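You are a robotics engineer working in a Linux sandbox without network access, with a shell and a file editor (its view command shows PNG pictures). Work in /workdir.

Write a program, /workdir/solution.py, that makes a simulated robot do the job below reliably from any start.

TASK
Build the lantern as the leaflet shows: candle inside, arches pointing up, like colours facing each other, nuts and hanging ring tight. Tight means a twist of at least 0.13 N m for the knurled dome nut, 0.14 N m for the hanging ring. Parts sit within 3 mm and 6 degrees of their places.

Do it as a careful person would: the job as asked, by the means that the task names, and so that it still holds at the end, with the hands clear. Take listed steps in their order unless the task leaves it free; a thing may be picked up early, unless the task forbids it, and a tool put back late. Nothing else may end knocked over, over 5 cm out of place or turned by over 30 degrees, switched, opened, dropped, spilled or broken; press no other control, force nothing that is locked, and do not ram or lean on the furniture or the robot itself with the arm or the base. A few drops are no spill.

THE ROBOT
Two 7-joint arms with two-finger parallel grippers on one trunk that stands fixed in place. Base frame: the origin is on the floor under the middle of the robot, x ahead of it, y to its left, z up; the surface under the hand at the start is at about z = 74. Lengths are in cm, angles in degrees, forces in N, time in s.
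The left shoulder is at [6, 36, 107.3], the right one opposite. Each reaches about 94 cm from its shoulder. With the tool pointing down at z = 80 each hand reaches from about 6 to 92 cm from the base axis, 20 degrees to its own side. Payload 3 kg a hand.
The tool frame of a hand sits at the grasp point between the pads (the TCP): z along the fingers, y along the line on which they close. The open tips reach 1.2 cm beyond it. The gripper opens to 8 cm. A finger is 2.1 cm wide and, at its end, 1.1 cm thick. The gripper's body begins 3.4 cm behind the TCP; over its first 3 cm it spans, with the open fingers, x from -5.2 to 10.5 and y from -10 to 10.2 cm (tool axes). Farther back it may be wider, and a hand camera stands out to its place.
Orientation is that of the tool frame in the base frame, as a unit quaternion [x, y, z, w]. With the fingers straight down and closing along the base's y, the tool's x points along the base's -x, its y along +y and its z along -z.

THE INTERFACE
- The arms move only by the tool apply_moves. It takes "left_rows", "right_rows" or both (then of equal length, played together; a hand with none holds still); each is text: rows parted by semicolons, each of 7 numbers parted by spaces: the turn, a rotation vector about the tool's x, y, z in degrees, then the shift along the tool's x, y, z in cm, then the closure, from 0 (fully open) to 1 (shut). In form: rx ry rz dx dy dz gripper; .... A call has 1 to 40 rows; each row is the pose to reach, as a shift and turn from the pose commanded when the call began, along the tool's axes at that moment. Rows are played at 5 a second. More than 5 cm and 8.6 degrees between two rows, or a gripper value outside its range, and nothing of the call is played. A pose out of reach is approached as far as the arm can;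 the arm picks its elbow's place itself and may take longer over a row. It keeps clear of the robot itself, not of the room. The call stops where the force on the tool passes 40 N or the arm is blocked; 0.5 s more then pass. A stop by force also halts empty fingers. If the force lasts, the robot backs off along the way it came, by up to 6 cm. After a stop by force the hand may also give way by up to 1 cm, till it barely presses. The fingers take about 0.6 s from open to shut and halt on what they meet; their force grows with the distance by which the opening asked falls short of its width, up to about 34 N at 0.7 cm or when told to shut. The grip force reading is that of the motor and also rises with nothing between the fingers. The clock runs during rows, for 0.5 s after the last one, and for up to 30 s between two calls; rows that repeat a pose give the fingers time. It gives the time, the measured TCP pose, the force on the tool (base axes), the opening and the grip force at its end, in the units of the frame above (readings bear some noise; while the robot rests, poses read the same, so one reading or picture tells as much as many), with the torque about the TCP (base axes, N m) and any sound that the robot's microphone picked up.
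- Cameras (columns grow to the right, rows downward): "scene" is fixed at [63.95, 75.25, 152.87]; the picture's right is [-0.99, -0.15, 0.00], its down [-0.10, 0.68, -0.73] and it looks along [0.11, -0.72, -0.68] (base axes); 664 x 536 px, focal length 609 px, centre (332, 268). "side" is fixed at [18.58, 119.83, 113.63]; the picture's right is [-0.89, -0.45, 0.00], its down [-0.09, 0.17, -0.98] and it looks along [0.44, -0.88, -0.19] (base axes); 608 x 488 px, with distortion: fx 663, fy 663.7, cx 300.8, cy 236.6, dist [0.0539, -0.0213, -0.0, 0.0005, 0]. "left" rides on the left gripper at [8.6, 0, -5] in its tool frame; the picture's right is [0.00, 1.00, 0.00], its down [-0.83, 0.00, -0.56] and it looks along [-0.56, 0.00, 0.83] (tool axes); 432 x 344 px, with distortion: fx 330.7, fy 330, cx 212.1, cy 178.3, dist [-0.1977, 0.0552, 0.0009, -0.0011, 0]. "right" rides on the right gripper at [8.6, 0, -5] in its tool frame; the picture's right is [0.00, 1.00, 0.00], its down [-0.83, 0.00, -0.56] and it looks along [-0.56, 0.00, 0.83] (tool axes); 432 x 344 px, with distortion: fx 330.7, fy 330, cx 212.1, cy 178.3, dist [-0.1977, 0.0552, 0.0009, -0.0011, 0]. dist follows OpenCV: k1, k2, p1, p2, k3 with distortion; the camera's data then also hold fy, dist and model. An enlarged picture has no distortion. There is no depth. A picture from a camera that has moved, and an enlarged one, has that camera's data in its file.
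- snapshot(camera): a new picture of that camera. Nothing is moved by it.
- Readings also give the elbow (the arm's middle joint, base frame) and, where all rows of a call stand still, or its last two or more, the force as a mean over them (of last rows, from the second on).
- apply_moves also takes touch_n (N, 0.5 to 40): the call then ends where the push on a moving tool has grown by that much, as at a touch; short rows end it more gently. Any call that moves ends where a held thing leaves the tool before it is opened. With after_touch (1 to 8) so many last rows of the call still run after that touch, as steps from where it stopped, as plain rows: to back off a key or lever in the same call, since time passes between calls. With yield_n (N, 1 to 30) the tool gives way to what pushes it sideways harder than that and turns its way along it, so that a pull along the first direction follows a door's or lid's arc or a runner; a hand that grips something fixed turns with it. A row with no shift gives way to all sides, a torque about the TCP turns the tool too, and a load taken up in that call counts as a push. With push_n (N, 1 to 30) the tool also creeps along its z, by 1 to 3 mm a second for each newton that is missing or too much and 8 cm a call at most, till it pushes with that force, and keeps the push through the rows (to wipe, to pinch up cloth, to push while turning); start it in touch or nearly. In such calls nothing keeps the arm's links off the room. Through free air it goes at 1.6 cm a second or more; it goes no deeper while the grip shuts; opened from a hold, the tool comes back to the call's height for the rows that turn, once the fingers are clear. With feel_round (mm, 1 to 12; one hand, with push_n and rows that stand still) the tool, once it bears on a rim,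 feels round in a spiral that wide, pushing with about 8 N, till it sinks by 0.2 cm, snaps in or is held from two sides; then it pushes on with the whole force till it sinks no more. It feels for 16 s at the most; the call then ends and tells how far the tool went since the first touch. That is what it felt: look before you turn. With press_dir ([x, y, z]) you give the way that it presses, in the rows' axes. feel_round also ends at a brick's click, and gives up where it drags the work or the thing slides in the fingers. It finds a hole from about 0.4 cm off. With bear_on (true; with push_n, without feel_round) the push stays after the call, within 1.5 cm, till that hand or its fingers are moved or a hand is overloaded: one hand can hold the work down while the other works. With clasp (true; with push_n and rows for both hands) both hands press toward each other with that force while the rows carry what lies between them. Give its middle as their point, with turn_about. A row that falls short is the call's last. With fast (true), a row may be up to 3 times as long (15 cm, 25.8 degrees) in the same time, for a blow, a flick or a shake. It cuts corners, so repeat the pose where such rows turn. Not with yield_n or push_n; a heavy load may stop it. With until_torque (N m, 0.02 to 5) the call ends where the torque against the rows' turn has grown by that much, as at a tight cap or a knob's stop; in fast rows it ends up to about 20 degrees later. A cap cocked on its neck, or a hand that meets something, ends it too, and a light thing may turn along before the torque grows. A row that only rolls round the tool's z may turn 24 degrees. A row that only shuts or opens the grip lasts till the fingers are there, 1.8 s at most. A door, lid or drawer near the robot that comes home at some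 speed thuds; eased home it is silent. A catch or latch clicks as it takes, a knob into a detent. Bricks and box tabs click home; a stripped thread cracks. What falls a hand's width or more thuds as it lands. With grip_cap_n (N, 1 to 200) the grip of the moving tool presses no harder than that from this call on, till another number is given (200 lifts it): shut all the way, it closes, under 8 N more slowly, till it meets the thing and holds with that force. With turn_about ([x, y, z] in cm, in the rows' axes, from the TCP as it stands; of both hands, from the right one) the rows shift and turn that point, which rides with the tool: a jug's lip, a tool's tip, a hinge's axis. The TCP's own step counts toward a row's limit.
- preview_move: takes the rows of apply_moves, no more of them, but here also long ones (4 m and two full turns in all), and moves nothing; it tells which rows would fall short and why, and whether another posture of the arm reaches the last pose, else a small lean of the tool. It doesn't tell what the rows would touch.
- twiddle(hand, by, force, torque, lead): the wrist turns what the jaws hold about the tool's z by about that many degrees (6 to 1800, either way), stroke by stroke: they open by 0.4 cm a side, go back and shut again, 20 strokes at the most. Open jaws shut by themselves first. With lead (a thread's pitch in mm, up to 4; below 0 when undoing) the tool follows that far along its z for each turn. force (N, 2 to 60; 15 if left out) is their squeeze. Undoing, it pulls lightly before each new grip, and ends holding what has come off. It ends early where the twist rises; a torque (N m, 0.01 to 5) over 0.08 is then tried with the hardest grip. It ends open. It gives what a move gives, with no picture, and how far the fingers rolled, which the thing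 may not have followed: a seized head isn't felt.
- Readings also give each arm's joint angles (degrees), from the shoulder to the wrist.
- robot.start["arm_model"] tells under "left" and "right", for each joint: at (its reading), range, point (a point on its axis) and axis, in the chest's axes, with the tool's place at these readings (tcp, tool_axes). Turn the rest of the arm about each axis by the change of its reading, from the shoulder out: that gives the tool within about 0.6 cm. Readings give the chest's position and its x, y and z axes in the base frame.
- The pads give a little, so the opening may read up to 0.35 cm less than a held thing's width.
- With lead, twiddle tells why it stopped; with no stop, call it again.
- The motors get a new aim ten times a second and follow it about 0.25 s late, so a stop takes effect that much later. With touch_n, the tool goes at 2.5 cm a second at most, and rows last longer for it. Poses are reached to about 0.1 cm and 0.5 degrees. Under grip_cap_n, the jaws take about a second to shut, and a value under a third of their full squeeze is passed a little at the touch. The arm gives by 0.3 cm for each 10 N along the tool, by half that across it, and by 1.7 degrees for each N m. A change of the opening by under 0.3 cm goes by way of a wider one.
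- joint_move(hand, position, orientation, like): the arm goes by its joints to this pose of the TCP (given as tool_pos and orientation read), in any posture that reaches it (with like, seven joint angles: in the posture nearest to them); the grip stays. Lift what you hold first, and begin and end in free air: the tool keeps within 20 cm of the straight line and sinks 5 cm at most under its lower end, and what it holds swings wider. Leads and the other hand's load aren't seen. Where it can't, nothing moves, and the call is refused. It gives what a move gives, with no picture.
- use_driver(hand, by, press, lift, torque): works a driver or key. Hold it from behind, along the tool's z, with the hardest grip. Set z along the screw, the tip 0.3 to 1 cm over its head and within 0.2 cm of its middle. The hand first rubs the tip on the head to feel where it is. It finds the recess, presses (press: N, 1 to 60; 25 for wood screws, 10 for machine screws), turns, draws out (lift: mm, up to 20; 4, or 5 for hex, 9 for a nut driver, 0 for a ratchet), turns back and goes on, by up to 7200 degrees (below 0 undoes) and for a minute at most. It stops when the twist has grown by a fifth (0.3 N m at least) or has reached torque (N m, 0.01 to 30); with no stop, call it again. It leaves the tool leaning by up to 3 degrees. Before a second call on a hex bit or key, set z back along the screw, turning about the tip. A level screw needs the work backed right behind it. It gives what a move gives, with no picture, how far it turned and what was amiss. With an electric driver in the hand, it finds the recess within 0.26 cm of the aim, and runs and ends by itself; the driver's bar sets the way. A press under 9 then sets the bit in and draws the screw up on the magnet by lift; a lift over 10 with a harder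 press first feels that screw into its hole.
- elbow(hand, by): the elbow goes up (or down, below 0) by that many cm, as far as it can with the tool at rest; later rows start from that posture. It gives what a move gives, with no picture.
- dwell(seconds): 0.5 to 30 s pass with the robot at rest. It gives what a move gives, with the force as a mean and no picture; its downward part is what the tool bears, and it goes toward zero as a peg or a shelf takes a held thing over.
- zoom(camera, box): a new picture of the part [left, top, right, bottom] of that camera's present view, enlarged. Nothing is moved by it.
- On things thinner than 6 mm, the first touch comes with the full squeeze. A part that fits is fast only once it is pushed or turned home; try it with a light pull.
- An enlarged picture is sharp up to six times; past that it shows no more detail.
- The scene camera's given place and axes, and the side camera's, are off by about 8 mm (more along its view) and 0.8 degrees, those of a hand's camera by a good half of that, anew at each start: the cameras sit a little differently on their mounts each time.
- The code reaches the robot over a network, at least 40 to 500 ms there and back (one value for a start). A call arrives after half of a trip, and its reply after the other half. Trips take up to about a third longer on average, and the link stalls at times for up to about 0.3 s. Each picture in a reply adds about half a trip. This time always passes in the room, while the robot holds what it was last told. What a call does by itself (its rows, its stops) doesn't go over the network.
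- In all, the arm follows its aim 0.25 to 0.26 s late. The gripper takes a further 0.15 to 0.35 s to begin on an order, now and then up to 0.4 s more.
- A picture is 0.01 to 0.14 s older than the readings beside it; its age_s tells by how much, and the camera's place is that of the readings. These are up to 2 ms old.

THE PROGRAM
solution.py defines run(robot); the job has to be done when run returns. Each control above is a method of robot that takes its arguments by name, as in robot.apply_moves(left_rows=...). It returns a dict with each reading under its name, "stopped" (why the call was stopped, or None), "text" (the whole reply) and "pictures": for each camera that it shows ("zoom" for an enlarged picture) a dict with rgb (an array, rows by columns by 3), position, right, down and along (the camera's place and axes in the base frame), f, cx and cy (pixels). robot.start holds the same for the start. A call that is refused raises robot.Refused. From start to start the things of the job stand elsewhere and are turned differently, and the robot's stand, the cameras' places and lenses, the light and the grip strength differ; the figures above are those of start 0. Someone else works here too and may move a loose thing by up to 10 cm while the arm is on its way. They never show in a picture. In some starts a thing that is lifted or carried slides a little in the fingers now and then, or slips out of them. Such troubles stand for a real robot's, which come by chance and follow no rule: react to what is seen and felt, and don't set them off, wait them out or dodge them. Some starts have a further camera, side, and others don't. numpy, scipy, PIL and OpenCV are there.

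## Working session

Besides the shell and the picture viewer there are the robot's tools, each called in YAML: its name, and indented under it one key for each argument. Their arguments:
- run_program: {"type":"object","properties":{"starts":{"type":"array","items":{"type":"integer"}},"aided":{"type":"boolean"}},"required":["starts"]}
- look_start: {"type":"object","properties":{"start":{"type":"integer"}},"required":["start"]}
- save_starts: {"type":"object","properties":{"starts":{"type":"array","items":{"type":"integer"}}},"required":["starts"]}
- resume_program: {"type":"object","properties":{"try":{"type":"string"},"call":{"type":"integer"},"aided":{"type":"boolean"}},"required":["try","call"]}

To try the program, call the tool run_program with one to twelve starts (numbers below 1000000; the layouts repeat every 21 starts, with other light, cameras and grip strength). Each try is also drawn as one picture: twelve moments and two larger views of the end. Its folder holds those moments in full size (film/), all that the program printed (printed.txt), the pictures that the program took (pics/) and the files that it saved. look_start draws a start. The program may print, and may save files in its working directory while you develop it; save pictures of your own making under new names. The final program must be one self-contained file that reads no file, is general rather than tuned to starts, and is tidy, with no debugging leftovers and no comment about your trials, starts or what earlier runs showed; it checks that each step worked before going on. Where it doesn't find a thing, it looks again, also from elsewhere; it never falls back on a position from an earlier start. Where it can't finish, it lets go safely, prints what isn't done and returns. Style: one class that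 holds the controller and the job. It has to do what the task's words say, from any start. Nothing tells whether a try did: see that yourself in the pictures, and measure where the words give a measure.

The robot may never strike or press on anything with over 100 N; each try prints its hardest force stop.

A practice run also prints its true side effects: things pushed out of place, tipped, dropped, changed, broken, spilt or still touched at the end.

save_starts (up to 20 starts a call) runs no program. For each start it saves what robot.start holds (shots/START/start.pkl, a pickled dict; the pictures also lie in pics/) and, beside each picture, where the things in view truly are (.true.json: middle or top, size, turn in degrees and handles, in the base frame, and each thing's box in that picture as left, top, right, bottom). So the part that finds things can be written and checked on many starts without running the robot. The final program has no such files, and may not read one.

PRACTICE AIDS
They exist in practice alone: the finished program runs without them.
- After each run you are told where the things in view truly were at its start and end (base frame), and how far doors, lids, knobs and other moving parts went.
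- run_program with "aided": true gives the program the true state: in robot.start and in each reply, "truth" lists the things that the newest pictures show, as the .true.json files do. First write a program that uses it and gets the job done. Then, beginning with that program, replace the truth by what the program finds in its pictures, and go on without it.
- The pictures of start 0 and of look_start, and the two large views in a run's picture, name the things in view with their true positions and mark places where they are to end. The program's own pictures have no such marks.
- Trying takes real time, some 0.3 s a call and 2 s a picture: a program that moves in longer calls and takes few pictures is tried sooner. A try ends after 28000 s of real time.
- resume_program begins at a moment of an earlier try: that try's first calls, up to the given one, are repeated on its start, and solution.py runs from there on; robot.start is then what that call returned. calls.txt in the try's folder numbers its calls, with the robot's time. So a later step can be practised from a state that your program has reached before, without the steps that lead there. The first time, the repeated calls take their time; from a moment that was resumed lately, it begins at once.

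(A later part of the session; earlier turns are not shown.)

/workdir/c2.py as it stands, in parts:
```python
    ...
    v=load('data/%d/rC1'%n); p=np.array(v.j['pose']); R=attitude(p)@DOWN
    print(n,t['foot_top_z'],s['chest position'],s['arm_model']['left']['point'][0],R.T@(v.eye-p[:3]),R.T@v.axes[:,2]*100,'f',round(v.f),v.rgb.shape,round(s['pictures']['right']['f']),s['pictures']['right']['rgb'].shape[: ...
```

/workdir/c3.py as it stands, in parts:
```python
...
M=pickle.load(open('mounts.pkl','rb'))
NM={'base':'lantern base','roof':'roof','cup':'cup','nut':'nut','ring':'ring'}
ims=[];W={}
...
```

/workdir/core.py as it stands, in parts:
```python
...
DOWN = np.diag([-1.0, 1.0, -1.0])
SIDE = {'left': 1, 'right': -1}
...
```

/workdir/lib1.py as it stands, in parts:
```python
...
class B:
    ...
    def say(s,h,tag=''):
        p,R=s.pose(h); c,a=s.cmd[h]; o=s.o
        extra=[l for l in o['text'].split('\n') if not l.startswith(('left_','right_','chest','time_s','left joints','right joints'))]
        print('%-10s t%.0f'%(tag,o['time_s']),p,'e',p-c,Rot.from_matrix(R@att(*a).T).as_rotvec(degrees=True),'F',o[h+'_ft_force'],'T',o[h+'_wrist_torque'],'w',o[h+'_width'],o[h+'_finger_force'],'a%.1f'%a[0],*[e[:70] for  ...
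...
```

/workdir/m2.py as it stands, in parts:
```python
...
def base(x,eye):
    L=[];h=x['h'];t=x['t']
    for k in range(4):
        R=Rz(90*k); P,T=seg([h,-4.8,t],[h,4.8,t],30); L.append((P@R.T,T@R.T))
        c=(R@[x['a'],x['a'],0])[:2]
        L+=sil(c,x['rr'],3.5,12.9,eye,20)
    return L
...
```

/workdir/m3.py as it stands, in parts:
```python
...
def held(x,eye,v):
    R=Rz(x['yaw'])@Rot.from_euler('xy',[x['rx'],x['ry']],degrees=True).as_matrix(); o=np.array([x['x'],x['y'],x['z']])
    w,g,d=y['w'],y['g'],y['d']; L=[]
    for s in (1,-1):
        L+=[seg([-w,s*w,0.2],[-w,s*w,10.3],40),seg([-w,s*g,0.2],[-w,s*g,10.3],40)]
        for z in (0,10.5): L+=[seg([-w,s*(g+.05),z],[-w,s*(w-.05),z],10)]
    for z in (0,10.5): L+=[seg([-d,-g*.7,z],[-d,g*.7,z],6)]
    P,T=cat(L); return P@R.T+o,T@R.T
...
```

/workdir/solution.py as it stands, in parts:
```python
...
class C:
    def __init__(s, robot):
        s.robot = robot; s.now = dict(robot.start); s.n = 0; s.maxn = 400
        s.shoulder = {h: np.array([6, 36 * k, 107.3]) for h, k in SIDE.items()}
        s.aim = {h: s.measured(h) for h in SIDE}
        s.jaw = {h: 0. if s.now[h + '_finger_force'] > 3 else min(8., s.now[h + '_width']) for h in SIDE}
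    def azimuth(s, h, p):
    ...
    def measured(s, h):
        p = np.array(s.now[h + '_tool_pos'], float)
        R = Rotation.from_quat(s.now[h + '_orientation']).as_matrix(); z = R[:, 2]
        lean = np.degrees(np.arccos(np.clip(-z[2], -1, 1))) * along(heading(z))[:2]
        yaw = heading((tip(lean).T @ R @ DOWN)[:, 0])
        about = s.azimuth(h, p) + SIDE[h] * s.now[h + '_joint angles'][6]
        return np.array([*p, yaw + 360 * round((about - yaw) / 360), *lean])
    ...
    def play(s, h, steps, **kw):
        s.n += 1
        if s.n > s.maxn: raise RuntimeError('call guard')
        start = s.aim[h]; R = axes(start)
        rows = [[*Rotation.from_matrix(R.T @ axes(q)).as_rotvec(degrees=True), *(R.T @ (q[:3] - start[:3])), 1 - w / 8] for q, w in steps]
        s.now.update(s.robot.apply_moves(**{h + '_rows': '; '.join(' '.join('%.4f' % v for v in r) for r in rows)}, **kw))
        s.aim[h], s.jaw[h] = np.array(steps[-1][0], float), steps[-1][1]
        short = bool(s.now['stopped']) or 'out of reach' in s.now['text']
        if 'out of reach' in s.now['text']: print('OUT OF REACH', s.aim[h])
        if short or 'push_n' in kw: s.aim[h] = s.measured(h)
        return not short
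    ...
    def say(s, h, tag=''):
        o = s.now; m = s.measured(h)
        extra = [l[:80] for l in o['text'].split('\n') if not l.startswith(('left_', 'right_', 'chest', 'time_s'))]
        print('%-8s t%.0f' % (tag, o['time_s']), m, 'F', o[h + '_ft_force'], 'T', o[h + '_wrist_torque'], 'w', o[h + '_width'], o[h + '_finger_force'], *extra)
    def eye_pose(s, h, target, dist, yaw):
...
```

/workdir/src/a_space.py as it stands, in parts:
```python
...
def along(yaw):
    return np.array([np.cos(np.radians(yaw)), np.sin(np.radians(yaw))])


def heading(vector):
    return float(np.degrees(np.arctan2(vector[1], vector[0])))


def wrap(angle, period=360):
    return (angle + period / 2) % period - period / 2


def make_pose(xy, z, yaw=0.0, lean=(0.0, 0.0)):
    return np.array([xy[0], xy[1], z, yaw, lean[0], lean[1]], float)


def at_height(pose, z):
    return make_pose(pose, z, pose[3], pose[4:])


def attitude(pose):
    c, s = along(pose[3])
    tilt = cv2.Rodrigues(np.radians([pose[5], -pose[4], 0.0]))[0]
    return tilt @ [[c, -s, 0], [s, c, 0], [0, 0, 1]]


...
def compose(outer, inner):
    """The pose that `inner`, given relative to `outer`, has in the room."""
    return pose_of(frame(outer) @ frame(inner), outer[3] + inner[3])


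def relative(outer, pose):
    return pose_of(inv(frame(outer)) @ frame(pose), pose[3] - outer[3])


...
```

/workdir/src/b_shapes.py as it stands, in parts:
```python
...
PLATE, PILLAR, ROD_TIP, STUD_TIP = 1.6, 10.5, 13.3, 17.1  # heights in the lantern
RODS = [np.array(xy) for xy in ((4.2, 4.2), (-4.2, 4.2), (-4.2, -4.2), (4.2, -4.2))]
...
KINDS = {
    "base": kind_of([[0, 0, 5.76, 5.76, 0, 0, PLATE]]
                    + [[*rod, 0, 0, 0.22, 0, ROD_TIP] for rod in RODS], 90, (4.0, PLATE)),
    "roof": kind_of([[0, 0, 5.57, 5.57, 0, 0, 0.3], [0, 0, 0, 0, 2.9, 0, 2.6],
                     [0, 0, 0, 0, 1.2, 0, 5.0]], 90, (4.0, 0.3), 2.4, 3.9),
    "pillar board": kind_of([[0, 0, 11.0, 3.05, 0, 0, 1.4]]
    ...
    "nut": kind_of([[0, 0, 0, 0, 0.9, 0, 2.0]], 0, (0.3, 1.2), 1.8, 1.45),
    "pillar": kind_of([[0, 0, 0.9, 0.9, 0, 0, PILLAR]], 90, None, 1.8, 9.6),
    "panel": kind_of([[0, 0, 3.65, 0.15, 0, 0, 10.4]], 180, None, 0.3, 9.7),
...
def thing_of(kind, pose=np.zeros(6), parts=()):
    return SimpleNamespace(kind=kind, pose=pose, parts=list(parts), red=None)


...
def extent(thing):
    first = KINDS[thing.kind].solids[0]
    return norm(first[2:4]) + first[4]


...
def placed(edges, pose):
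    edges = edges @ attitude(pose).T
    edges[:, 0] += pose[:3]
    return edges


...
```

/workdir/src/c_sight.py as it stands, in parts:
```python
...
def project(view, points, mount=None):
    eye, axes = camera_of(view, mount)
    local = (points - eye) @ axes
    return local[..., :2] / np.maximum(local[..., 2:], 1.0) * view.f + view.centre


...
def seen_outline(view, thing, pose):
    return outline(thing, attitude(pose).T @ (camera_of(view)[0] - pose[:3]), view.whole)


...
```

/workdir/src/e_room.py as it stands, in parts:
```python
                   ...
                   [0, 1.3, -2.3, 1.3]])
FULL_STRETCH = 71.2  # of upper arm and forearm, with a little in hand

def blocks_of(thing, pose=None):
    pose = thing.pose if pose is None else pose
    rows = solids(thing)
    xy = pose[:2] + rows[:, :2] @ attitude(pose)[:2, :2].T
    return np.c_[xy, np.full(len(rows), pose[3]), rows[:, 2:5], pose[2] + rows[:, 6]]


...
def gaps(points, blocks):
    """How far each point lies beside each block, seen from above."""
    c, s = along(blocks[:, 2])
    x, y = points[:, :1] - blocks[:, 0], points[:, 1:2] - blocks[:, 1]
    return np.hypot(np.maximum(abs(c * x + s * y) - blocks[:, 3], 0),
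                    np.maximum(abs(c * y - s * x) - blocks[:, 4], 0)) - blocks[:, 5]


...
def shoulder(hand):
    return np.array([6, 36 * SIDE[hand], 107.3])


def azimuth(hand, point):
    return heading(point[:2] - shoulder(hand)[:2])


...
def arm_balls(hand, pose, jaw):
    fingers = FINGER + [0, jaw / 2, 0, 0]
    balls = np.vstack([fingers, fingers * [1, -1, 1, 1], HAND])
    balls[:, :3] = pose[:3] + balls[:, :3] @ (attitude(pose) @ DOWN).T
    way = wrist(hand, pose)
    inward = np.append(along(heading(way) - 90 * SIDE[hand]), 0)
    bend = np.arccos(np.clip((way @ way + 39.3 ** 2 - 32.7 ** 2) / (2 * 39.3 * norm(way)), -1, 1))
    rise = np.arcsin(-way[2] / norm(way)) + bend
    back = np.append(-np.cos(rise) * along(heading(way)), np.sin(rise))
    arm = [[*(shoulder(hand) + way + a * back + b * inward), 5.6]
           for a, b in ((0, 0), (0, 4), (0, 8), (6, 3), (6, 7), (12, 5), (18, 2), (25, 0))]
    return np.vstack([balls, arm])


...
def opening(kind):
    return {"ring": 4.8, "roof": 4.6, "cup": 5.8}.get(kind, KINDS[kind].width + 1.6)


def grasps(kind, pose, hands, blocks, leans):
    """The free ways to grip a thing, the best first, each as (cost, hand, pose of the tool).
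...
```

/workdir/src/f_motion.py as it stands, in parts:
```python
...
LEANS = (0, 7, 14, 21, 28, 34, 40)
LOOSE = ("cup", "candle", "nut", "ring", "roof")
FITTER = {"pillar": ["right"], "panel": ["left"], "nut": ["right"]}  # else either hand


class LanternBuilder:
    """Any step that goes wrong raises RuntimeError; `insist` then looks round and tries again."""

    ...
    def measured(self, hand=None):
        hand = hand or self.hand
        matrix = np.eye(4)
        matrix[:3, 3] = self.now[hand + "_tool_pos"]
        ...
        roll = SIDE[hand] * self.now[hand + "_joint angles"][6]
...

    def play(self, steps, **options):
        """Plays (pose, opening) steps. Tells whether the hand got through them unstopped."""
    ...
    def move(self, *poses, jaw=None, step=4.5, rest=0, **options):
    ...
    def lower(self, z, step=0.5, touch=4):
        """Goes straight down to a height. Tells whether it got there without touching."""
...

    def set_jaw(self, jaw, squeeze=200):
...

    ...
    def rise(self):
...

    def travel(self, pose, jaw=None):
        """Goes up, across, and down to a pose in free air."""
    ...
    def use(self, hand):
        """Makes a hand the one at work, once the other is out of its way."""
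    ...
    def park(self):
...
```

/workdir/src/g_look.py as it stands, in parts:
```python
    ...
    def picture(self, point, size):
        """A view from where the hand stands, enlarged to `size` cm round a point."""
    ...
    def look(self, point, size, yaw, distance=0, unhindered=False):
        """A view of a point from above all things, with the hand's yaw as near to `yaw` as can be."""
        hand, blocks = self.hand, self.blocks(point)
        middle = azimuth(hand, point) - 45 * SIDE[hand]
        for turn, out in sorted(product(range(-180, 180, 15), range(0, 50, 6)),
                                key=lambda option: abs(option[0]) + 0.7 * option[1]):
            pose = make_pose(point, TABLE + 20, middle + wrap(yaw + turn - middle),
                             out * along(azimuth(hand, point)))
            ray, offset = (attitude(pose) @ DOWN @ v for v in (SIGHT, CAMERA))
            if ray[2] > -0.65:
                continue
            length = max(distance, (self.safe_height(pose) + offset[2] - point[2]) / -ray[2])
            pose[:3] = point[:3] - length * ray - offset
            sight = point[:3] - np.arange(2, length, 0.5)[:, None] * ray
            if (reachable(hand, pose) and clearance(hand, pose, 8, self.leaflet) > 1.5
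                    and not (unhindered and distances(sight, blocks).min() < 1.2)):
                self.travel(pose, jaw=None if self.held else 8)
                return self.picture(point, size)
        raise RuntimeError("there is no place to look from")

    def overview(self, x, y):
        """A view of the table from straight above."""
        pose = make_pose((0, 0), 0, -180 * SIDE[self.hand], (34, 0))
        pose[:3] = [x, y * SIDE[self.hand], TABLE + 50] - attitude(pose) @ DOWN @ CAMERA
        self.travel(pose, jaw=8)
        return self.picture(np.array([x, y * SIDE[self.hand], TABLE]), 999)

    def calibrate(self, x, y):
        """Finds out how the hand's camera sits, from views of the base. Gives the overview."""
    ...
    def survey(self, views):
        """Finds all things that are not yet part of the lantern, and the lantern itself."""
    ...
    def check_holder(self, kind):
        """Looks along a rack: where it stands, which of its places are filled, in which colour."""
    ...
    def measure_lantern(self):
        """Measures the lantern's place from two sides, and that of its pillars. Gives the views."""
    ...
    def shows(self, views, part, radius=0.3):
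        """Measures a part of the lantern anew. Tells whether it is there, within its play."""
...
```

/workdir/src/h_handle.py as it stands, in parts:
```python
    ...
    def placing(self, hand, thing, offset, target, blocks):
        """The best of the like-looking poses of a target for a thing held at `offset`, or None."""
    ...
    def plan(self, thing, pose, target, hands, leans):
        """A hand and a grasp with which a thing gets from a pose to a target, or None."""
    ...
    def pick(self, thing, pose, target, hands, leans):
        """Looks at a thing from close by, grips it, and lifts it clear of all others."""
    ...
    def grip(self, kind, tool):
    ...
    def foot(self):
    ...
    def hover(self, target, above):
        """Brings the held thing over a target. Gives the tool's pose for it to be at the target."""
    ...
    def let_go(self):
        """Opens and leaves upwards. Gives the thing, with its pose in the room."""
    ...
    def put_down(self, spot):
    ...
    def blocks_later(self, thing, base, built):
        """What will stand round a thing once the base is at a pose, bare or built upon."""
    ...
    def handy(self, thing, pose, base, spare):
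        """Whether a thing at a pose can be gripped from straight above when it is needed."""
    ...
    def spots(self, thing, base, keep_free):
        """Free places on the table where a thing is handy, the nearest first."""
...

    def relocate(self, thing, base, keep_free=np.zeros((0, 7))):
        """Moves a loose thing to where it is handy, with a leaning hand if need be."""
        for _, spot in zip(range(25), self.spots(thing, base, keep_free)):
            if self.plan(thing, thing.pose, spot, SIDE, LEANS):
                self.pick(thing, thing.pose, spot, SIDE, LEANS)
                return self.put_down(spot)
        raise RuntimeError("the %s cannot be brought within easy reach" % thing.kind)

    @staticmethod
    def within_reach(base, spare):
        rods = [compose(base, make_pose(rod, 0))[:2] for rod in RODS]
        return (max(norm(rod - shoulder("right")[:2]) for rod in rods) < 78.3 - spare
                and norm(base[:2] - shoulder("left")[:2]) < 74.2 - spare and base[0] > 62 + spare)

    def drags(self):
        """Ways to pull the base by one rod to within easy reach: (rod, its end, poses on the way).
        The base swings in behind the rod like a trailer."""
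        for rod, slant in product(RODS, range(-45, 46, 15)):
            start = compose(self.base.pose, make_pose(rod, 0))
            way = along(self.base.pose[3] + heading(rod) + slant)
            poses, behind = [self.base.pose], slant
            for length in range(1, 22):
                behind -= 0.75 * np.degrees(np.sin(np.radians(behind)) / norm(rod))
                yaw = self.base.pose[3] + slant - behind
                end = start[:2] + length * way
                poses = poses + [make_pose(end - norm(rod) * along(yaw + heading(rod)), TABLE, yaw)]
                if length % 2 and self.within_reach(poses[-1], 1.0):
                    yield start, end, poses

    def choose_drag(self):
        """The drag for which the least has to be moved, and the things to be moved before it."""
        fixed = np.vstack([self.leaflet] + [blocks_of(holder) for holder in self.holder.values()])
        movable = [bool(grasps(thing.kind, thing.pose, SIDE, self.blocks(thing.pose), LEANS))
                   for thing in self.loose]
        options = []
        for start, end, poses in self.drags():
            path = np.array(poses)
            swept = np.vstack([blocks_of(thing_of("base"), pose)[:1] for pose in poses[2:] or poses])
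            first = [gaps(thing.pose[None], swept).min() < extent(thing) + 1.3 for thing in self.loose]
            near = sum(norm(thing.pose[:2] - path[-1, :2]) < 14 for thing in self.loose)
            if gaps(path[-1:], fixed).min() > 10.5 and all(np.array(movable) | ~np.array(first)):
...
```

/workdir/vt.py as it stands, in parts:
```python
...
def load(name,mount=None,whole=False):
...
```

```bash
cd /workdir; python3 - <<'E'
p='src/e_room.py'; s=open(p).read()
s=s.replace("FULL_STRETCH = 71.2","FULL_STRETCH = 71.4").replace("a * back + b * inward), 5.6]","a * back + b * inward), 5.3]")
open(p,'w').write(s)
p='src/b_shapes.py'; s=open(p).read()
s=s.replace("90, None, 1.8, 9.6)","90, None, 1.8, 9.8)")
open(p,'w').write(s)
p='src/h_handle.py'; s=open(p).read()
a=s.index('    def relocate(')
s=s[:a]+'''    def relocate(self, thing, base, keep_free=np.zeros((0, 7))):
        """Moves a loose thing to where it is handy, with a leaning hand if need be."""
        for _, spot in zip(range(25), self.spots(thing, base, keep_free)):
            if self.plan(thing, thing.pose, spot, SIDE, LEANS):
                self.pick(thing, thing.pose, spot, SIDE, LEANS)
                return self.put_down(spot)
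        raise RuntimeError("the %s cannot be brought within easy reach" % thing.kind)

    def movable(self, thing, base=None):
        """Whether there is any grip on a thing, now or with the bare base at a pose."""
        blocks = self.blocks(thing.pose) if base is None else self.blocks_later(thing, base, False)
        return any(grasps(thing.kind, thing.pose, SIDE, blocks, [lean]) for lean in LEANS)

    @staticmethod
    def within_reach(base, spare=1.0):
        rods = [compose(base, make_pose(rod, 0))[:2] for rod in RODS]
        return (max(norm(rod - shoulder("right")[:2]) for rod in rods) < 78.4 - spare
                and norm(base[:2] - shoulder("left")[:2]) < 74.4 - spare and base[0] > 61 + spare)

    def drags(self):
        """Ways to pull the base by one rod: the rod, where it ends, the base's poses on the way.
        The base swings in behind the rod like a trailer."""
        for rod, slant in product(RODS, range(-45, 46, 15)):
            start = compose(self.base.pose, make_pose(rod, 0))
            way = along(self.base.pose[3] + heading(rod) + slant)
            poses, behind = [self.base.pose], slant
            for length in range(1, 22):
                behind -= 0.75 * np.degrees(np.sin(np.radians(behind)) / norm(rod))
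                yaw = self.base.pose[3] + slant - behind
                end = start[:2] + length * way
                poses = poses + [make_pose(end - norm(rod) * along(yaw + heading(rod)), TABLE, yaw)]
                if length % 2 and poses[-1][0] > 62 and norm(end - shoulder("right")[:2]) < 78:
                    yield start, end, poses

    def choose_drag(self, suits):
        """The drag to a pose that suits for which the least has to be moved, and what that is."""
        fixed = np.vstack([self.leaflet] + [blocks_of(holder) for holder in self.holder.values()])
        free = np.array([self.movable(thing) for thing in self.loose], bool)
        options = []
        for rod, end, poses in self.drags():
            swept = np.vstack([blocks_of(thing_of("base"), pose)[:1] for pose in poses[2:] or poses])
            first = np.array([gaps(thing.pose[None], swept).min() < extent(thing) + 1.3
                              for thing in self.loose], bool)
            near = sum(norm(thing.pose[:2] - poses[-1][:2]) < 14 for thing in self.loose)
            if gaps(poses[-1][None], fixed).min() > 10.5 and all(free | ~first):
                options.append((len(poses) + 8 * sum(first) + 4 * near, rod, end, poses[-1], swept, first))
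        best = None
        suiting = (option for option in sorted(options, key=lambda option: option[0]) if suits(option[3]))
        for _, (cost, rod, end, final, swept, first) in zip(range(25), suiting):
            first = first | [not self.movable(thing, final) for thing in self.loose]
            stuck = sum(first & ~free)
            if best is None or stuck < best[0]:
                best = stuck, rod, end, final, swept, [
                    thing for thing, early in zip(self.loose, first & free) if early]
            if not stuck:
                break
        if best is None:
            raise RuntimeError("there is no room to move the base")
        return best[1:]

    def pull_base(self, suits):
        rod, end, final, swept, early = self.choose_drag(suits)
        for thing in early:
            self.relocate(thing, final, swept)
        self.use("right")
        before = self.base.pose
        self.measure_lantern()
        if norm(self.base.pose[:2] - before[:2]) > 1:
            raise RuntimeError("the base has been moved")
        rod = compose(self.base.pose, relative(before, rod))
        options = grasps("rod", rod, ["right"], self.blocks(rod), LEANS[:4])
        if not options:
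            raise RuntimeError("there is no way to grip the base")
        tool = options[0][2]
        self.grip("rod", tool)
        lifted = at_height(tool, tool[2] + 0.2)
        self.move(lifted, make_pose(end, lifted[2], tool[3], tool[4:]), step=0.4, touch_n=15)
        self.move(at_height(self.aim[self.hand], tool[2]))
        self.set_jaw(opening("rod"))
        self.base.pose = final
        self.rise()
        self.measure_lantern()

    def place_base(self):
        """Pulls the base to where both hands reach it from straight above."""
        for _ in range(3):
            if not self.within_reach(self.base.pose, 0):
                self.pull_base(self.within_reach)
        if not self.within_reach(self.base.pose, 0):
            raise RuntimeError("the base stays out of reach")

    def make_handy(self):
        """Moves nuts and ring that would be hard to get at once the lantern stands."""
        for _ in range(12):
            self.place_base()
            home = self.base.pose
            awkward = [thing for thing in self.loose if thing.kind in ("nut", "ring")
                       and not self.handy(thing, thing.pose, home, 0.8)]
            if not awkward:
                return
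            thing = max(awkward, key=lambda thing: (self.movable(thing), thing.kind == "ring"))
            if not self.movable(thing):
                self.pull_base(lambda pose: self.movable(thing, pose + [0.5, 0.8, 0, 0, 0, 0])
                               and self.movable(thing, pose + [0.5, -0.8, 0, 0, 0, 0]))
            self.relocate(thing, home)
        raise RuntimeError("the small parts cannot be laid out")

'''
open(p,'w').write(s)
E
cat > src/i_job.py <<'E'
    # ------------------------------------------------------------ fitting the parts

    def fitted(self, kind):
        return [part for part in self.base.parts if part.kind == kind]

    def fetch(self, kind, seat):
        """Takes a loose thing into an upright hand, unless that holds it already."""
        hands, target = FITTER.get(kind, SIDE), compose(self.base.pose, seat)
        for _ in range(3):
            if self.held:
                return
            things = [thing for thing in self.loose if thing.kind == kind]
            if not things:
                raise RuntimeError("the %s is not to be seen" % kind)
            ready = [thing for thing in things if self.plan(thing, thing.pose, target, hands, [0])]
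            if ready:
                self.pick(ready[0], ready[0].pose, target, hands, [0])
            else:
                self.relocate(max(things, key=self.movable), self.base.pose)
        if not self.held:
            raise RuntimeError("the %s stays out of reach" % kind)

    def fetch_from_holder(self, kind, seats, red=None):
        """Takes the most awkward pillar or panel first. Gives the seat that it can be brought to."""
        hands, holder = FITTER[kind], self.holder[kind]
        if not self.held:
            self.use(hands[0])
            self.check_holder(kind)
            options = []
            for part in [part for part in holder.parts if part.red == red]:
                pose = compose(holder.pose, part.pose)
                plans = [(self.plan(part, pose, compose(self.base.pose, seat), hands, LEANS), seat)
                         for seat in seats]
                plans = [(norm(plan[1][4:]), part, pose, seat) for plan, seat in plans if plan]
                options += [min(plans, key=lambda plan: round(plan[0]))] if plans else []
            if not options:
                raise RuntimeError("there is no %s to be had" % kind)
            _, part, pose, seat = max(options, key=lambda option: round(option[0]))
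            self.pick(part, pose, compose(self.base.pose, seat), hands, LEANS)
        for seat in seats:
            target = compose(self.base.pose, seat)
            if self.placing(self.hand, self.held, self.held.pose, target, self.blocks(target)) is not None:
                return seat
        raise RuntimeError("the %s cannot be brought to its place" % kind)

    def feel_way_in(self):
        down = (attitude(self.aim[self.hand]) @ DOWN).T @ [0, 0, -1]
        self.play([(self.aim[self.hand], 0)] * 3, push_n=5, feel_round=3, press_dir=list(down))

    def slide_in(self, measure, depth):
        """Lowers the held thing the last `depth` cm onto its seat, which `measure` gives."""
        for attempt in range(3):
            seat = self.hover(measure(), depth + 0.5)[2]
            if not self.lower(seat + depth - min(depth - 0.2, 0.8), 0.1, 2.5) and attempt:
                self.feel_way_in()
            if self.measured()[2] < seat + depth - 0.4:
                if self.measured()[2] > seat + 1:
                    self.lower(seat + 0.5, 0.4, 7)
                self.lower(seat - 0.5, 0.1, 3.5)
                if self.measured()[2] < seat + 0.35:
                    return
            self.rise()
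        raise RuntimeError("the %s does not go in" % self.held.kind)

    def confirm(self, part):
        """Counts a part in once it is seen to sit in its place."""
        self.base.parts.append(part)
        if not any(self.shows(self.measure_lantern(), part) for _ in range(2)):
            self.base.parts.pop()
            raise RuntimeError("the %s is not in its place" % part.kind)
        if part.kind in self.left_over:
            self.left_over[part.kind] -= 1

    def fit_inside(self, kind):
        """Cup and candle are let go as deep as the hand gets between the rods."""
        part = thing_of(kind, make_pose((0, 0), SEAT[kind]))
        self.place_base()
        self.fetch(kind, make_pose((0, 0), DEEPEST - KINDS[kind].grip))
        self.measure_lantern()
        self.hover(at_height(self.base.pose, TABLE + DEEPEST + self.held.pose[2]), 0)
        self.let_go()
        self.confirm(part)

    def free_seats(self, kind, seats):
        """Those of the seats that are still empty, the nearest to the robot first."""
        free = [seat for seat in seats
                if all(norm(part.pose[:2] - seat[:2]) > 2 for part in self.fitted(kind))]
        return sorted(free, key=lambda seat: compose(self.base.pose, seat)[0])

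    def fit_pillar(self):
        seat = self.fetch_from_holder(
            "pillar", self.free_seats("pillar", [make_pose(rod, PLATE) for rod in RODS]))

        def measure():
            self.measure_lantern()
            return compose(self.base.pose, seat)

        self.slide_in(measure, ROD_TIP - PLATE)
        self.let_go()
        self.confirm(thing_of("pillar", seat))

    def fit_panel(self, red):
        sides = [make_pose(4.2 * along(yaw), PLATE, yaw + 90) for yaw in ((0, 180) if red else (90, 270))]
        seat = self.fetch_from_holder("panel", self.free_seats("panel", sides), red)

        def measure():
            views = self.measure_lantern()
            pair = [part for part in self.fitted("pillar") if norm(part.pose[:2] - seat[:2]) < 5]
            if not all([self.shows(views, pillar) for pillar in pair]):
                raise RuntimeError("a pillar is not in its place")
            one, other = (pillar.pose[:2] for pillar in pair)
            yaw = seat[3] + wrap(heading(other - one) - seat[3], 180)
            return compose(self.base.pose, make_pose((one + other) / 2, PLATE, yaw))

        self.slide_in(measure, PILLAR)
        self.let_go()
        self.confirm(thing_of("panel", seat))

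    def fit_roof(self):
        seat = make_pose((0, 0), SEAT["roof"])
        self.measure_lantern()
        self.fetch("roof", seat)
        self.slide_in(lambda: compose(self.base.pose, seat), ROD_TIP - SEAT["roof"])
        self.let_go()
        self.confirm(thing_of("roof", seat))

    # ------------------------------------------------------------ screwing

    def turn(self, axis, yaw, jaw, sink=0.0, rate=22, **options):
        """Rolls the upright hand round an axis to a yaw, once the fingers are at an opening."""
        start = make_pose(axis, self.aim[self.hand][2], self.aim[self.hand][3])
        end = make_pose(axis, start[2] - sink, yaw)
        count = int(np.clip(np.ceil(abs(yaw - start[3]) / rate), 1, 39))
        return self.play([(pose, jaw) for pose in np.linspace(start, end, count + 1)], **options)

    def set_on_thread(self, seat, tip):
        """Lowers the held nut or ring until it rests on the tip of its thread."""
        for attempt in range(3):
            self.measure_lantern()
            tool = self.hover(compose(self.base.pose, at_height(seat, tip)), 0.5)
            touched = not self.lower(tool[2] - 0.9, 0.05, 2.5)
            if touched and self.measured()[2] > tool[2] - 0.17 and attempt:
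                self.feel_way_in()
            if touched and self.measured()[2] < tool[2] - 0.17:
                return make_pose(tool, self.measured()[2], tool[3])
            self.rise()
        raise RuntimeError("the %s does not find its thread" % self.held.kind)

    def fit_nut(self):
        seat = self.free_seats("nut", [make_pose(rod, SEAT["nut"], heading(rod)) for rod in RODS])[0]
        self.fetch("nut", seat)
        axis = self.set_on_thread(seat, ROD_TIP)
        self.held, middle = None, axis[3]
        self.turn(axis, middle + 50, 0, grip_cap_n=12)
        for _ in range(22):
            self.turn(axis, middle - 50, 0, 0.022, grip_cap_n=12)
            self.turn(axis, middle + 50, 2.6)
        self.turn(axis, middle + 35, 2.6)
        self.lower(TABLE + SEAT["nut"] + 1.35, 0.05, 3)
        for _ in range(14):
            self.set_jaw(0)
            tight = not self.turn(axis, middle - 35, 0, rate=3, until_torque=TIGHT["nut"])
            self.turn(axis, middle + 35, 2.6)
            if tight:
                break
        self.rise()
        self.confirm(thing_of("nut", seat))
        if not tight:
            print("A nut may not be tight.")

    def fit_ring(self):
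        seat = make_pose((0, 0), SEAT["ring"])
        self.fetch("ring", seat)
        axis = self.set_on_thread(seat, STUD_TIP)
        self.held, middle = None, azimuth(self.hand, axis) - 45 * SIDE[self.hand]
        start = middle + 90 + wrap(axis[3] - middle - 90, 180) * 0
        self.turn(axis, start, 0, grip_cap_n=12)
        for _ in range(24):
            if not self.turn(axis, start - 180, 0, 0.04, 12, grip_cap_n=12, until_torque=0.08):
                break
            self.turn(axis, start, opening("ring"))
        self.set_jaw(0)
        tight = not self.turn(axis, self.aim[self.hand][3] - 38, 0, rate=1, until_torque=TIGHT["ring"])
        seat[3] = self.measured()[3] - self.base.pose[3]
        self.set_jaw(opening("ring"))
        self.rise()
        self.confirm(thing_of("ring", seat))
        if not tight:
            print("The ring may not be tight.")

    # ------------------------------------------------------------ the job

    def look_round(self, shift=0):
        """Surveys the table with the hand at work and, unless that holds a thing, the other one."""
        views = []
        for hand in [self.hand] + [hand for hand in SIDE if hand != self.hand and not self.held]:
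            self.use(hand)
            place = 70 - shift, (20 if hand == "left" else 17) + 2 * shift
            views.append(self.overview(*place) if self.mount[hand].any() else self.calibrate(*place))
        return self.survey(views)

    def begin(self):
        self.hand = "right"
        self.park()
        self.hand = "left"
        missing = self.look_round()
        if missing:
            raise RuntimeError("not to be seen: " + ", ".join(missing))

    def insist(self, step, *arguments):
        for attempt in range(4):
            try:
                if attempt:
                    self.rise()
                    self.look_round((0, 3, -3)[attempt - 1])
                return step(*arguments)
            except RuntimeError as trouble:
                print("Trouble: %s." % trouble)
        return False

    def steps(self):
        return ([("find the parts", self.begin), ("seat the cup", self.fit_inside, "cup"),
                 ("put the candle in", self.fit_inside, "candle"),
                 ("lay out the small parts", self.make_handy)]
                + [("fit a pillar", self.fit_pillar)] * 4
                + [("fit a red panel", self.fit_panel, True)] * 2
                + [("fit a green panel", self.fit_panel, False)] * 2
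                + [("put the roof on", self.fit_roof)] + [("tighten a nut", self.fit_nut)] * 4
                + [("tighten the ring", self.fit_ring)])

    def build(self):
        steps = self.steps()
        while steps and self.insist(*steps[0][1:]) is not False:
            steps.pop(0)
        print("Not done: %s." % ", ".join(step[0] for step in steps) if steps else "The lantern is built.")
        self.rise()
        self.park()


def run(robot):
    LanternBuilder(robot).build()
E
python3 - <<'E'
p='/workdir/src/f_motion.py'; s=open(p).read()
s=s.replace('''# else either hand
''','''# else either hand
SEAT = {"cup": PLATE, "candle": PLATE + 0.25, "roof": PLATE + PILLAR, "nut": 12.5, "ring": 16.2}
DEEPEST = 9.2  # the least height of the tool between the rods
TIGHT = {"nut": 0.18, "ring": 0.2}  # N m, with a margin over what is asked
''')
open(p,'w').write(s)
p='/workdir/src/g_look.py'; s=open(p).read()
s=s.replace('''        self.travel(pose, jaw=8)
        return self.picture(np.array([x''','''        self.travel(pose, jaw=None if self.held else 8)
        return self.picture(np.array([x''')
open(p,'w').write(s)
E
head -30 runs/017_start0/calls.txt | cut -c1-150; grep -n "nut\|ring" runs/017_start0/printed.txt | head -5 | cut -c1-200; cat runs/020_start16/calls.txt | head -8 | cut -c1-120
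```

```text
1 2.5 s apply_moves
2 6.7 s apply_moves
3 10.3 s apply_moves
4 12.1 s apply_moves
5 13.5 s apply_moves
6 15.7 s apply_moves
7 16.0 s snapshot
8 18.9 s apply_moves
9 19.2 s snapshot
10 20.7 s apply_moves
11 22.5 s apply_moves
12 23.9 s apply_moves
13 24.2 s snapshot
14 28.2 s apply_moves
15 28.5 s zoom
16 32.0 s apply_moves
17 32.3 s zoom
18 34.3 s apply_moves
19 40.7 s apply_moves
20 42.1 s apply_moves
21 45.7 s apply_moves
22 46.0 s zoom
23 48.4 s apply_moves
24 48.6 s zoom
25 51.0 s apply_moves
26 54.6 s apply_moves
27 56.7 s apply_moves
28 57.7 s apply_moves
29 58.7 s apply_moves
30 59.7 s apply_moves
1 2.5 s apply_moves
2 3.7 s apply_moves
3 4.1 s zoom
4 7.5 s apply_moves
5 7.8 s zoom
6 11.8 s apply_moves
7 12.1 s zoom
8 15.5 s apply_moves
```

```bash
cd /workdir; cat > dev_tail.py <<'E'


# ================================================================ DEV
import pickle, time, traceback, os
np.set_printoptions(precision=2, suppress=True, linewidth=200)
LOG = open('log.txt', 'a')
G = SimpleNamespace(n=CFG.get('call', 0), t=0, depth=0, b=None, pics=0, truth=[], worst=0)
def log(*a):
    print('%4d %4.0f %s' % (G.n, G.t, ' ' * G.depth), *a, file=LOG, flush=True)
class Stop(Exception): pass
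class Proxy:
    def __init__(s, r): s.r = r; s.start = r.start; s.Refused = r.Refused
    def __getattr__(s, name):
        def call(**kw):
            if G.n > CFG.get('maxn', 2500): raise Stop('call guard')
            o = getattr(s.r, name)(**kw); G.n += 1; G.t = o.get('time_s', G.t)
            if o.get('truth'): G.truth = o['truth']
            if name == 'apply_moves':
                h = G.b.hand
                extra = [l for l in o['text'].split('\n') if not l.startswith(('left_', 'right_', 'chest', 'time_s', 'left joints', 'right joints'))]
                if extra or CFG.get('all'):
                    log('.', h[0], np.array(o[h + '_tool_pos']), 'F', o[h + '_ft_force'], 'T', o[h + '_wrist_torque'][2], 'w', o[h + '_width'], {k: v for k, v in kw.items() if 'rows' not in k and k != 'press_dir'}, *[e[:150] for e in extra])
            return o
        return call
def short(a):
    if isinstance(a, SimpleNamespace): return getattr(a, 'kind', 'view')
    if isinstance(a, np.ndarray): return str(a) if a.size <= 7 else 'arr'
    if isinstance(a, (list, tuple)): return '[%s]' % ' '.join(short(x) for x in a[:4])
    if isinstance(a, dict): return 'both'
    if callable(a): return 'fn'
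    return '%.2f' % a if isinstance(a, float) else str(a)
def wrapm(name, after=None, show=True):
    f = getattr(LanternBuilder, name)
    def g(self, *a, **k):
        if show: log(name, self.hand[0], *[short(x) for x in a])
        G.depth += 1
        try: r = f(self, *a, **k)
        except RuntimeError as e:
            if not getattr(e, 'said', 0): log('!!', name, e); e.said = 1
            raise
        finally: G.depth -= 1
        if after: after(self, r, *a)
        return r
    setattr(LanternBuilder, name, g)
NAMES = dict(base='lantern base', roof='roof', cup='cup', candle='candle', ring='ring', nut='nut', pillar='grooved', panel='glazed')
def true_of(kind, pose):
    c = [t for t in G.truth if NAMES.get(kind, '??') in t['name'] and (kind != 'candle' or 'cup' not in t['name'])]
    if not c: return ''
    t = min(c, key=lambda t: norm(np.array(t['centre'][:2]) - pose[:2]))
    return 'true d=%s z=%s dyaw=%.0f tilt=%s' % (np.array(t['centre'][:2]) - pose[:2], t['foot_top_z'][0], wrap(t['yaw'] - pose[3], KINDS[kind].period or 360), t.get('tilt'))
def overlay(views, thing, pose, tag):
    ims = []
    for v in views:
        im = v.rgb[:, :, ::-1].astype(np.uint8).copy()
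        for p in project(v, placed(seen_outline(v, thing, pose), pose)[:, 0]):
            if abs(p).max() < 1e4: cv2.circle(im, (int(round(p[0])), int(round(p[1]))), 0, (255, 0, 255), -1)
        ims.append(cv2.resize(im, (int(im.shape[1] * 440 / im.shape[0]), 440)) if im.shape[0] != 440 else im)
    cv2.imwrite('o%04d_%s.jpg' % (G.n, tag), np.hstack(ims))
_search, _fit = search, fit
def search(views, thing, pose, radius, turn):
    r = _search(views, thing, pose, radius, turn)
    if len(views) > 1 or thing.kind != 'base':
        z = _fit(views, thing, r[0], [1, 1, 1, 5 * bool(turn), 0, 0], 0.3) if len(views) > 1 and r[0][2] > 75 else None
        log('~', thing.kind, r[0][:4], 'moved', (r[0] - pose)[[0, 1, 3]], 'seen %.2f' % r[1], 'zfit %.2f/%.2f' % (z[0][2], z[1]) if z else '', true_of(thing.kind, r[0]))
        if r[1] < CFG.get('draw', 0.62) and not (len(views) == 1 and thing.kind in ('pillar', 'panel') and r[1] < .45): overlay(views, thing, r[0], thing.kind.replace(' ', ''))
    return r
def fit(views, thing, guess, spread, reach=0.25, calibrate=False):
    r = _fit(views, thing, guess, spread, reach, calibrate)
    if calibrate: log('~ mount', r[2], 'seen %.2f' % r[1])
    elif G.b.held is thing:
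        log('~ held', thing.kind, r[0], 'moved', r[0] - guess, 'seen %.2f' % r[1], true_of(thing.kind, compose(G.b.measured(), r[0])))
        if r[1] < CFG.get('draw', 0.62): overlay(views, thing, r[0], 'held' + thing.kind)
    return r
for m in 'fit_inside make_handy fit_pillar fit_panel fit_roof fit_nut fit_ring relocate pull_base look_round feel_way_in put_down'.split(): wrapm(m)
wrapm('grip', lambda b, r, kind, tool: log(' gripped', b.measured(), 'w', b.now[b.hand + '_width'], b.now[b.hand + '_finger_force']))
wrapm('hover', lambda b, r, target, above: log(' hover tool', r, 'foot miss', (b.foot() - target)[:3], b.foot()[4:]), False)
wrapm('let_go', lambda b, r: log(' let go', r.kind, r.pose[:4]), False)
wrapm('survey', lambda b, r, v: log(' missing', r, 'base', b.base.pose[[0, 1, 3]], *['%s%s' % (t.kind, t.pose[:2]) for t in b.loose]), False)
wrapm('check_holder', lambda b, r, kind: log(' holder', [p.red for p in b.holder[kind].parts]), False)
for m in 'confirm slide_in set_on_thread locate pick measure_lantern travel rise look fetch fetch_from_holder calibrate'.split(): wrapm(m, None, False)
_insist = LanternBuilder.insist
def insist(self, step, *a):
    if G.step >= CFG.get('stop', 99): raise Stop('stage end')
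    t0 = time.process_time()
    r = _insist(self, step, *a); G.step += 1
    log('== step %d done' % G.step, r, 'cpu %.0f' % (time.process_time() - t0))
    pickle.dump((G.n, {k: v for k, v in self.__dict__.items() if k not in ('robot', 'now')}), open('state%02d.pkl' % G.step, 'wb'))
    return r
LanternBuilder.insist = insist
_steps = LanternBuilder.steps
LanternBuilder.steps = lambda self: _steps(self)[CFG.get('step', 0):]
def run(robot):
    G.b = b = LanternBuilder(Proxy(robot)); G.step = CFG.get('step', 0)
    if 'state' in CFG: b.__dict__.update(pickle.load(open(CFG['state'], 'rb'))[1])
    try:
        if 'test' in globals(): test(b)
        else: b.build()
    except Stop as e: print(e, 't=%.0f' % G.t, 'calls', G.n)
    except Exception: log(traceback.format_exc()); print(traceback.format_exc()[-600:])
E
cat > mk.py <<'E'
"""mk.py [final] [stop=N] [from=RUNDIR:STEP] [test=file] [key=value]"""
import sys,glob,pickle
src=''.join(open(f).read() for f in sorted(glob.glob('src/*.py')))
if sys.argv[1:]==['final']: open('solution.py','w').write(src); sys.exit()
cfg={}; extra=''
for a in sys.argv[1:]:
    k,v=a.split('=')
    if k=='from':
        d,s=v.split(':'); d=glob.glob('/workdir/runs/'+d+'*')[0]; cfg['state']='%s/state%02d.pkl'%(d,int(s)); cfg['step']=int(s); cfg['call']=pickle.load(open(cfg['state'],'rb'))[0]; print('resume',d.split('/')[-1],'call',cfg['call'])
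    elif k=='test': extra=open(v).read()
    else: cfg[k]=eval(v)
open('solution.py','w').write(src+'\nCFG=%r\n'%cfg+open('dev_tail.py').read()+extra)
E
python3 mk.py stop=4 && python3 -c "import ast;ast.parse(open('solution.py').read())"; python3 -m pyflakes solution.py 2>/dev/null | head
```

```text
(no output)
```

run_program:
  starts: [3,13]
  aided: true

```text
start 3: the program ran to its end; ended at 354 s after 156 calls; force stops 0; side effects: none; picture: runs/021_start3/film.png
truly, at the start (base frame, cm): lantern base middle [73.3, 1.6, 80.6], turned -88.0 degrees; grooved pillar middle [89.0, -20.2, 80.6], turned -125.0 degrees; grooved pillar middle [86.0, -24.5, 80.6], turned -125.0 degrees; grooved pillar middle [83.0, -28.7, 80.6], turned -125.0 degrees; grooved pillar middle [80.0, -33.0, 80.6], turned -125.0 degrees; red glazed panel middle [81.8, 34.5, 80.0], turned 6.0 degrees; green glazed panel middle [82.8, 25.0, 80.0], turned 6.0 degrees; red glazed panel middle [82.3, 29.7, 80.0], turned 6.0 degrees; green glazed panel middle [83.4, 20.2, 80.0], turned 6.0 degrees; candle cup middle [60.5, 2.0, 75.0], turned -116.0 degrees; candle middle [82.6, 10.7, 76.5], turned -107.0 degrees; lantern roof middle [62.8, -32.8, 76.5], turned -105.0 degrees; knurled dome nut middle [75.0, -12.0, 75.0], turned -102.0 degrees; knurled dome nut middle [57.1, -16.2, 75.0], turned -101.0 degrees; knurled dome nut middle [80.7, -8.4, 75.0], turned -115.0 degrees; knurled dome nut middle [68.8, -20.8, 75.0], turned -61.0 degrees
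truly, at the end (base frame, cm): lantern base middle [65.1, 3.1, 80.6], turned -73.0 degrees; grooved pillar middle [89.0, -20.2, 80.6], turned -125.0 degrees; grooved pillar middle [86.0, -24.5, 80.6], turned -125.0 degrees; grooved pillar middle [83.0, -28.7, 80.6], turned -125.0 degrees; grooved pillar middle [80.0, -33.0, 80.6], turned -125.0 degrees; red glazed panel middle [81.8, 34.5, 80.0], turned 6.0 degrees; green glazed panel middle [82.8, 25.0, 80.0], turned 6.0 degrees; red glazed panel middle [82.3, 29.7, 80.0], turned 6.0 degrees; green glazed panel middle [83.4, 20.2, 80.0], turned 6.0 degrees; candle cup middle [65.2, 2.9, 76.8], turned -159.0 degrees; candle middle [82.6, 10.7, 76.5], turned -107.0 degrees; lantern roof middle [62.8, -32.8, 76.5], turned -105.0 degrees; knurled dome nut middle [75.0, -12.0, 75.0], turned -102.0 degrees; knurled dome nut middle [57.1, -16.2, 75.0], turned -101.0 degrees; knurled dome nut middle [80.7, -8.4, 75.0], turned -115.0 degrees; knurled dome nut middle [68.8, -20.8, 75.0], turned -61.0 degrees
Trouble: the candle is not where it was.
Trouble: the candle is not where it was.
Trouble: the candle is not where it was.
Trouble: the candle is not where it was.
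Not done: put the candle in, lay out the small parts, fit a pillar, fit a pillar, fit a pillar, fit a pillar, fit a red panel, fit a red panel, fit a green panel, fit a green panel, put the roof on, tighten a nut, tighten a nut, tighten a nut, tighten a nut, tighten the ring.

start 13: the program ran to its end; ended at 287 s after 122 calls; force stops 0; side effects: none; picture: runs/021_start13/film.png
truly, at the start (base frame, cm): lantern base middle [70.5, 0.0, 80.6], turned -81.0 degrees; grooved pillar middle [82.6, -19.8, 80.6], turned -85.0 degrees; grooved pillar middle [83.1, -25.0, 80.6], turned -85.0 degrees; grooved pillar middle [83.6, -30.1, 80.6], turned -85.0 degrees; grooved pillar middle [84.1, -35.3, 80.6], turned -85.0 degrees; red glazed panel middle [79.3, 38.4, 80.0], turned 25.0 degrees; green glazed panel middle [83.3, 29.7, 80.0], turned 25.0 degrees; red glazed panel middle [81.3, 34.1, 80.0], turned 25.0 degrees; green glazed panel middle [85.3, 25.3, 80.0], turned 25.0 degrees; candle cup middle [66.9, 17.5, 75.0], turned -64.0 degrees; candle middle [81.3, 0.6, 76.5], turned -120.0 degrees; lantern roof middle [67.7, -30.1, 76.5], turned -110.0 degrees; knurled dome nut middle [72.3, -17.7, 75.0], turned -129.0 degrees; knurled dome nut middle [65.0, -10.7, 75.0], turned -105.0 degrees; knurled dome nut middle [76.5, -10.3, 75.0], turned -113.0 degrees; knurled dome nut middle [60.1, -13.9, 75.0], turned -111.0 degrees
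truly, at the end (base frame, cm): lantern base middle [64.0, 2.6, 80.6], turned -78.0 degrees; grooved pillar middle [82.6, -19.8, 80.6], turned -85.0 degrees; grooved pillar middle [83.1, -25.0, 80.6], turned -85.0 degrees; grooved pillar middle [83.6, -30.1, 80.6], turned -85.0 degrees; grooved pillar middle [84.1, -35.3, 80.6], turned -85.0 degrees; red glazed panel middle [79.3, 38.4, 80.0], turned 25.0 degrees; green glazed panel middle [83.3, 29.7, 80.0], turned 25.0 degrees; red glazed panel middle [81.3, 34.1, 80.0], turned 25.0 degrees; green glazed panel middle [85.3, 25.3, 80.0], turned 25.0 degrees; candle cup middle [64.0, 2.7, 76.6], turned -82.0 degrees; candle middle [81.3, 0.6, 76.5], turned -120.0 degrees; lantern roof middle [67.7, -30.1, 76.5], turned -110.0 degrees; knurled dome nut middle [72.3, -17.7, 75.0], turned -129.0 degrees; knurled dome nut middle [65.0, -10.7, 75.0], turned -105.0 degrees; knurled dome nut middle [76.5, -10.3, 75.0], turned -113.0 degrees; knurled dome nut middle [60.1, -13.9, 75.0], turned -111.0 degrees
Trouble: the candle is not where it was.
Trouble: the candle is not where it was.
Trouble: the candle is not where it was.
Trouble: the candle is not where it was.
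Not done: put the candle in, lay out the small parts, fit a pillar, fit a pillar, fit a pillar, fit a pillar, fit a red panel, fit a red panel, fit a green panel, fit a green panel, put the roof on, tighten a nut, tighten a nut, tighten a nut, tighten a nut, tighten the ring.
```

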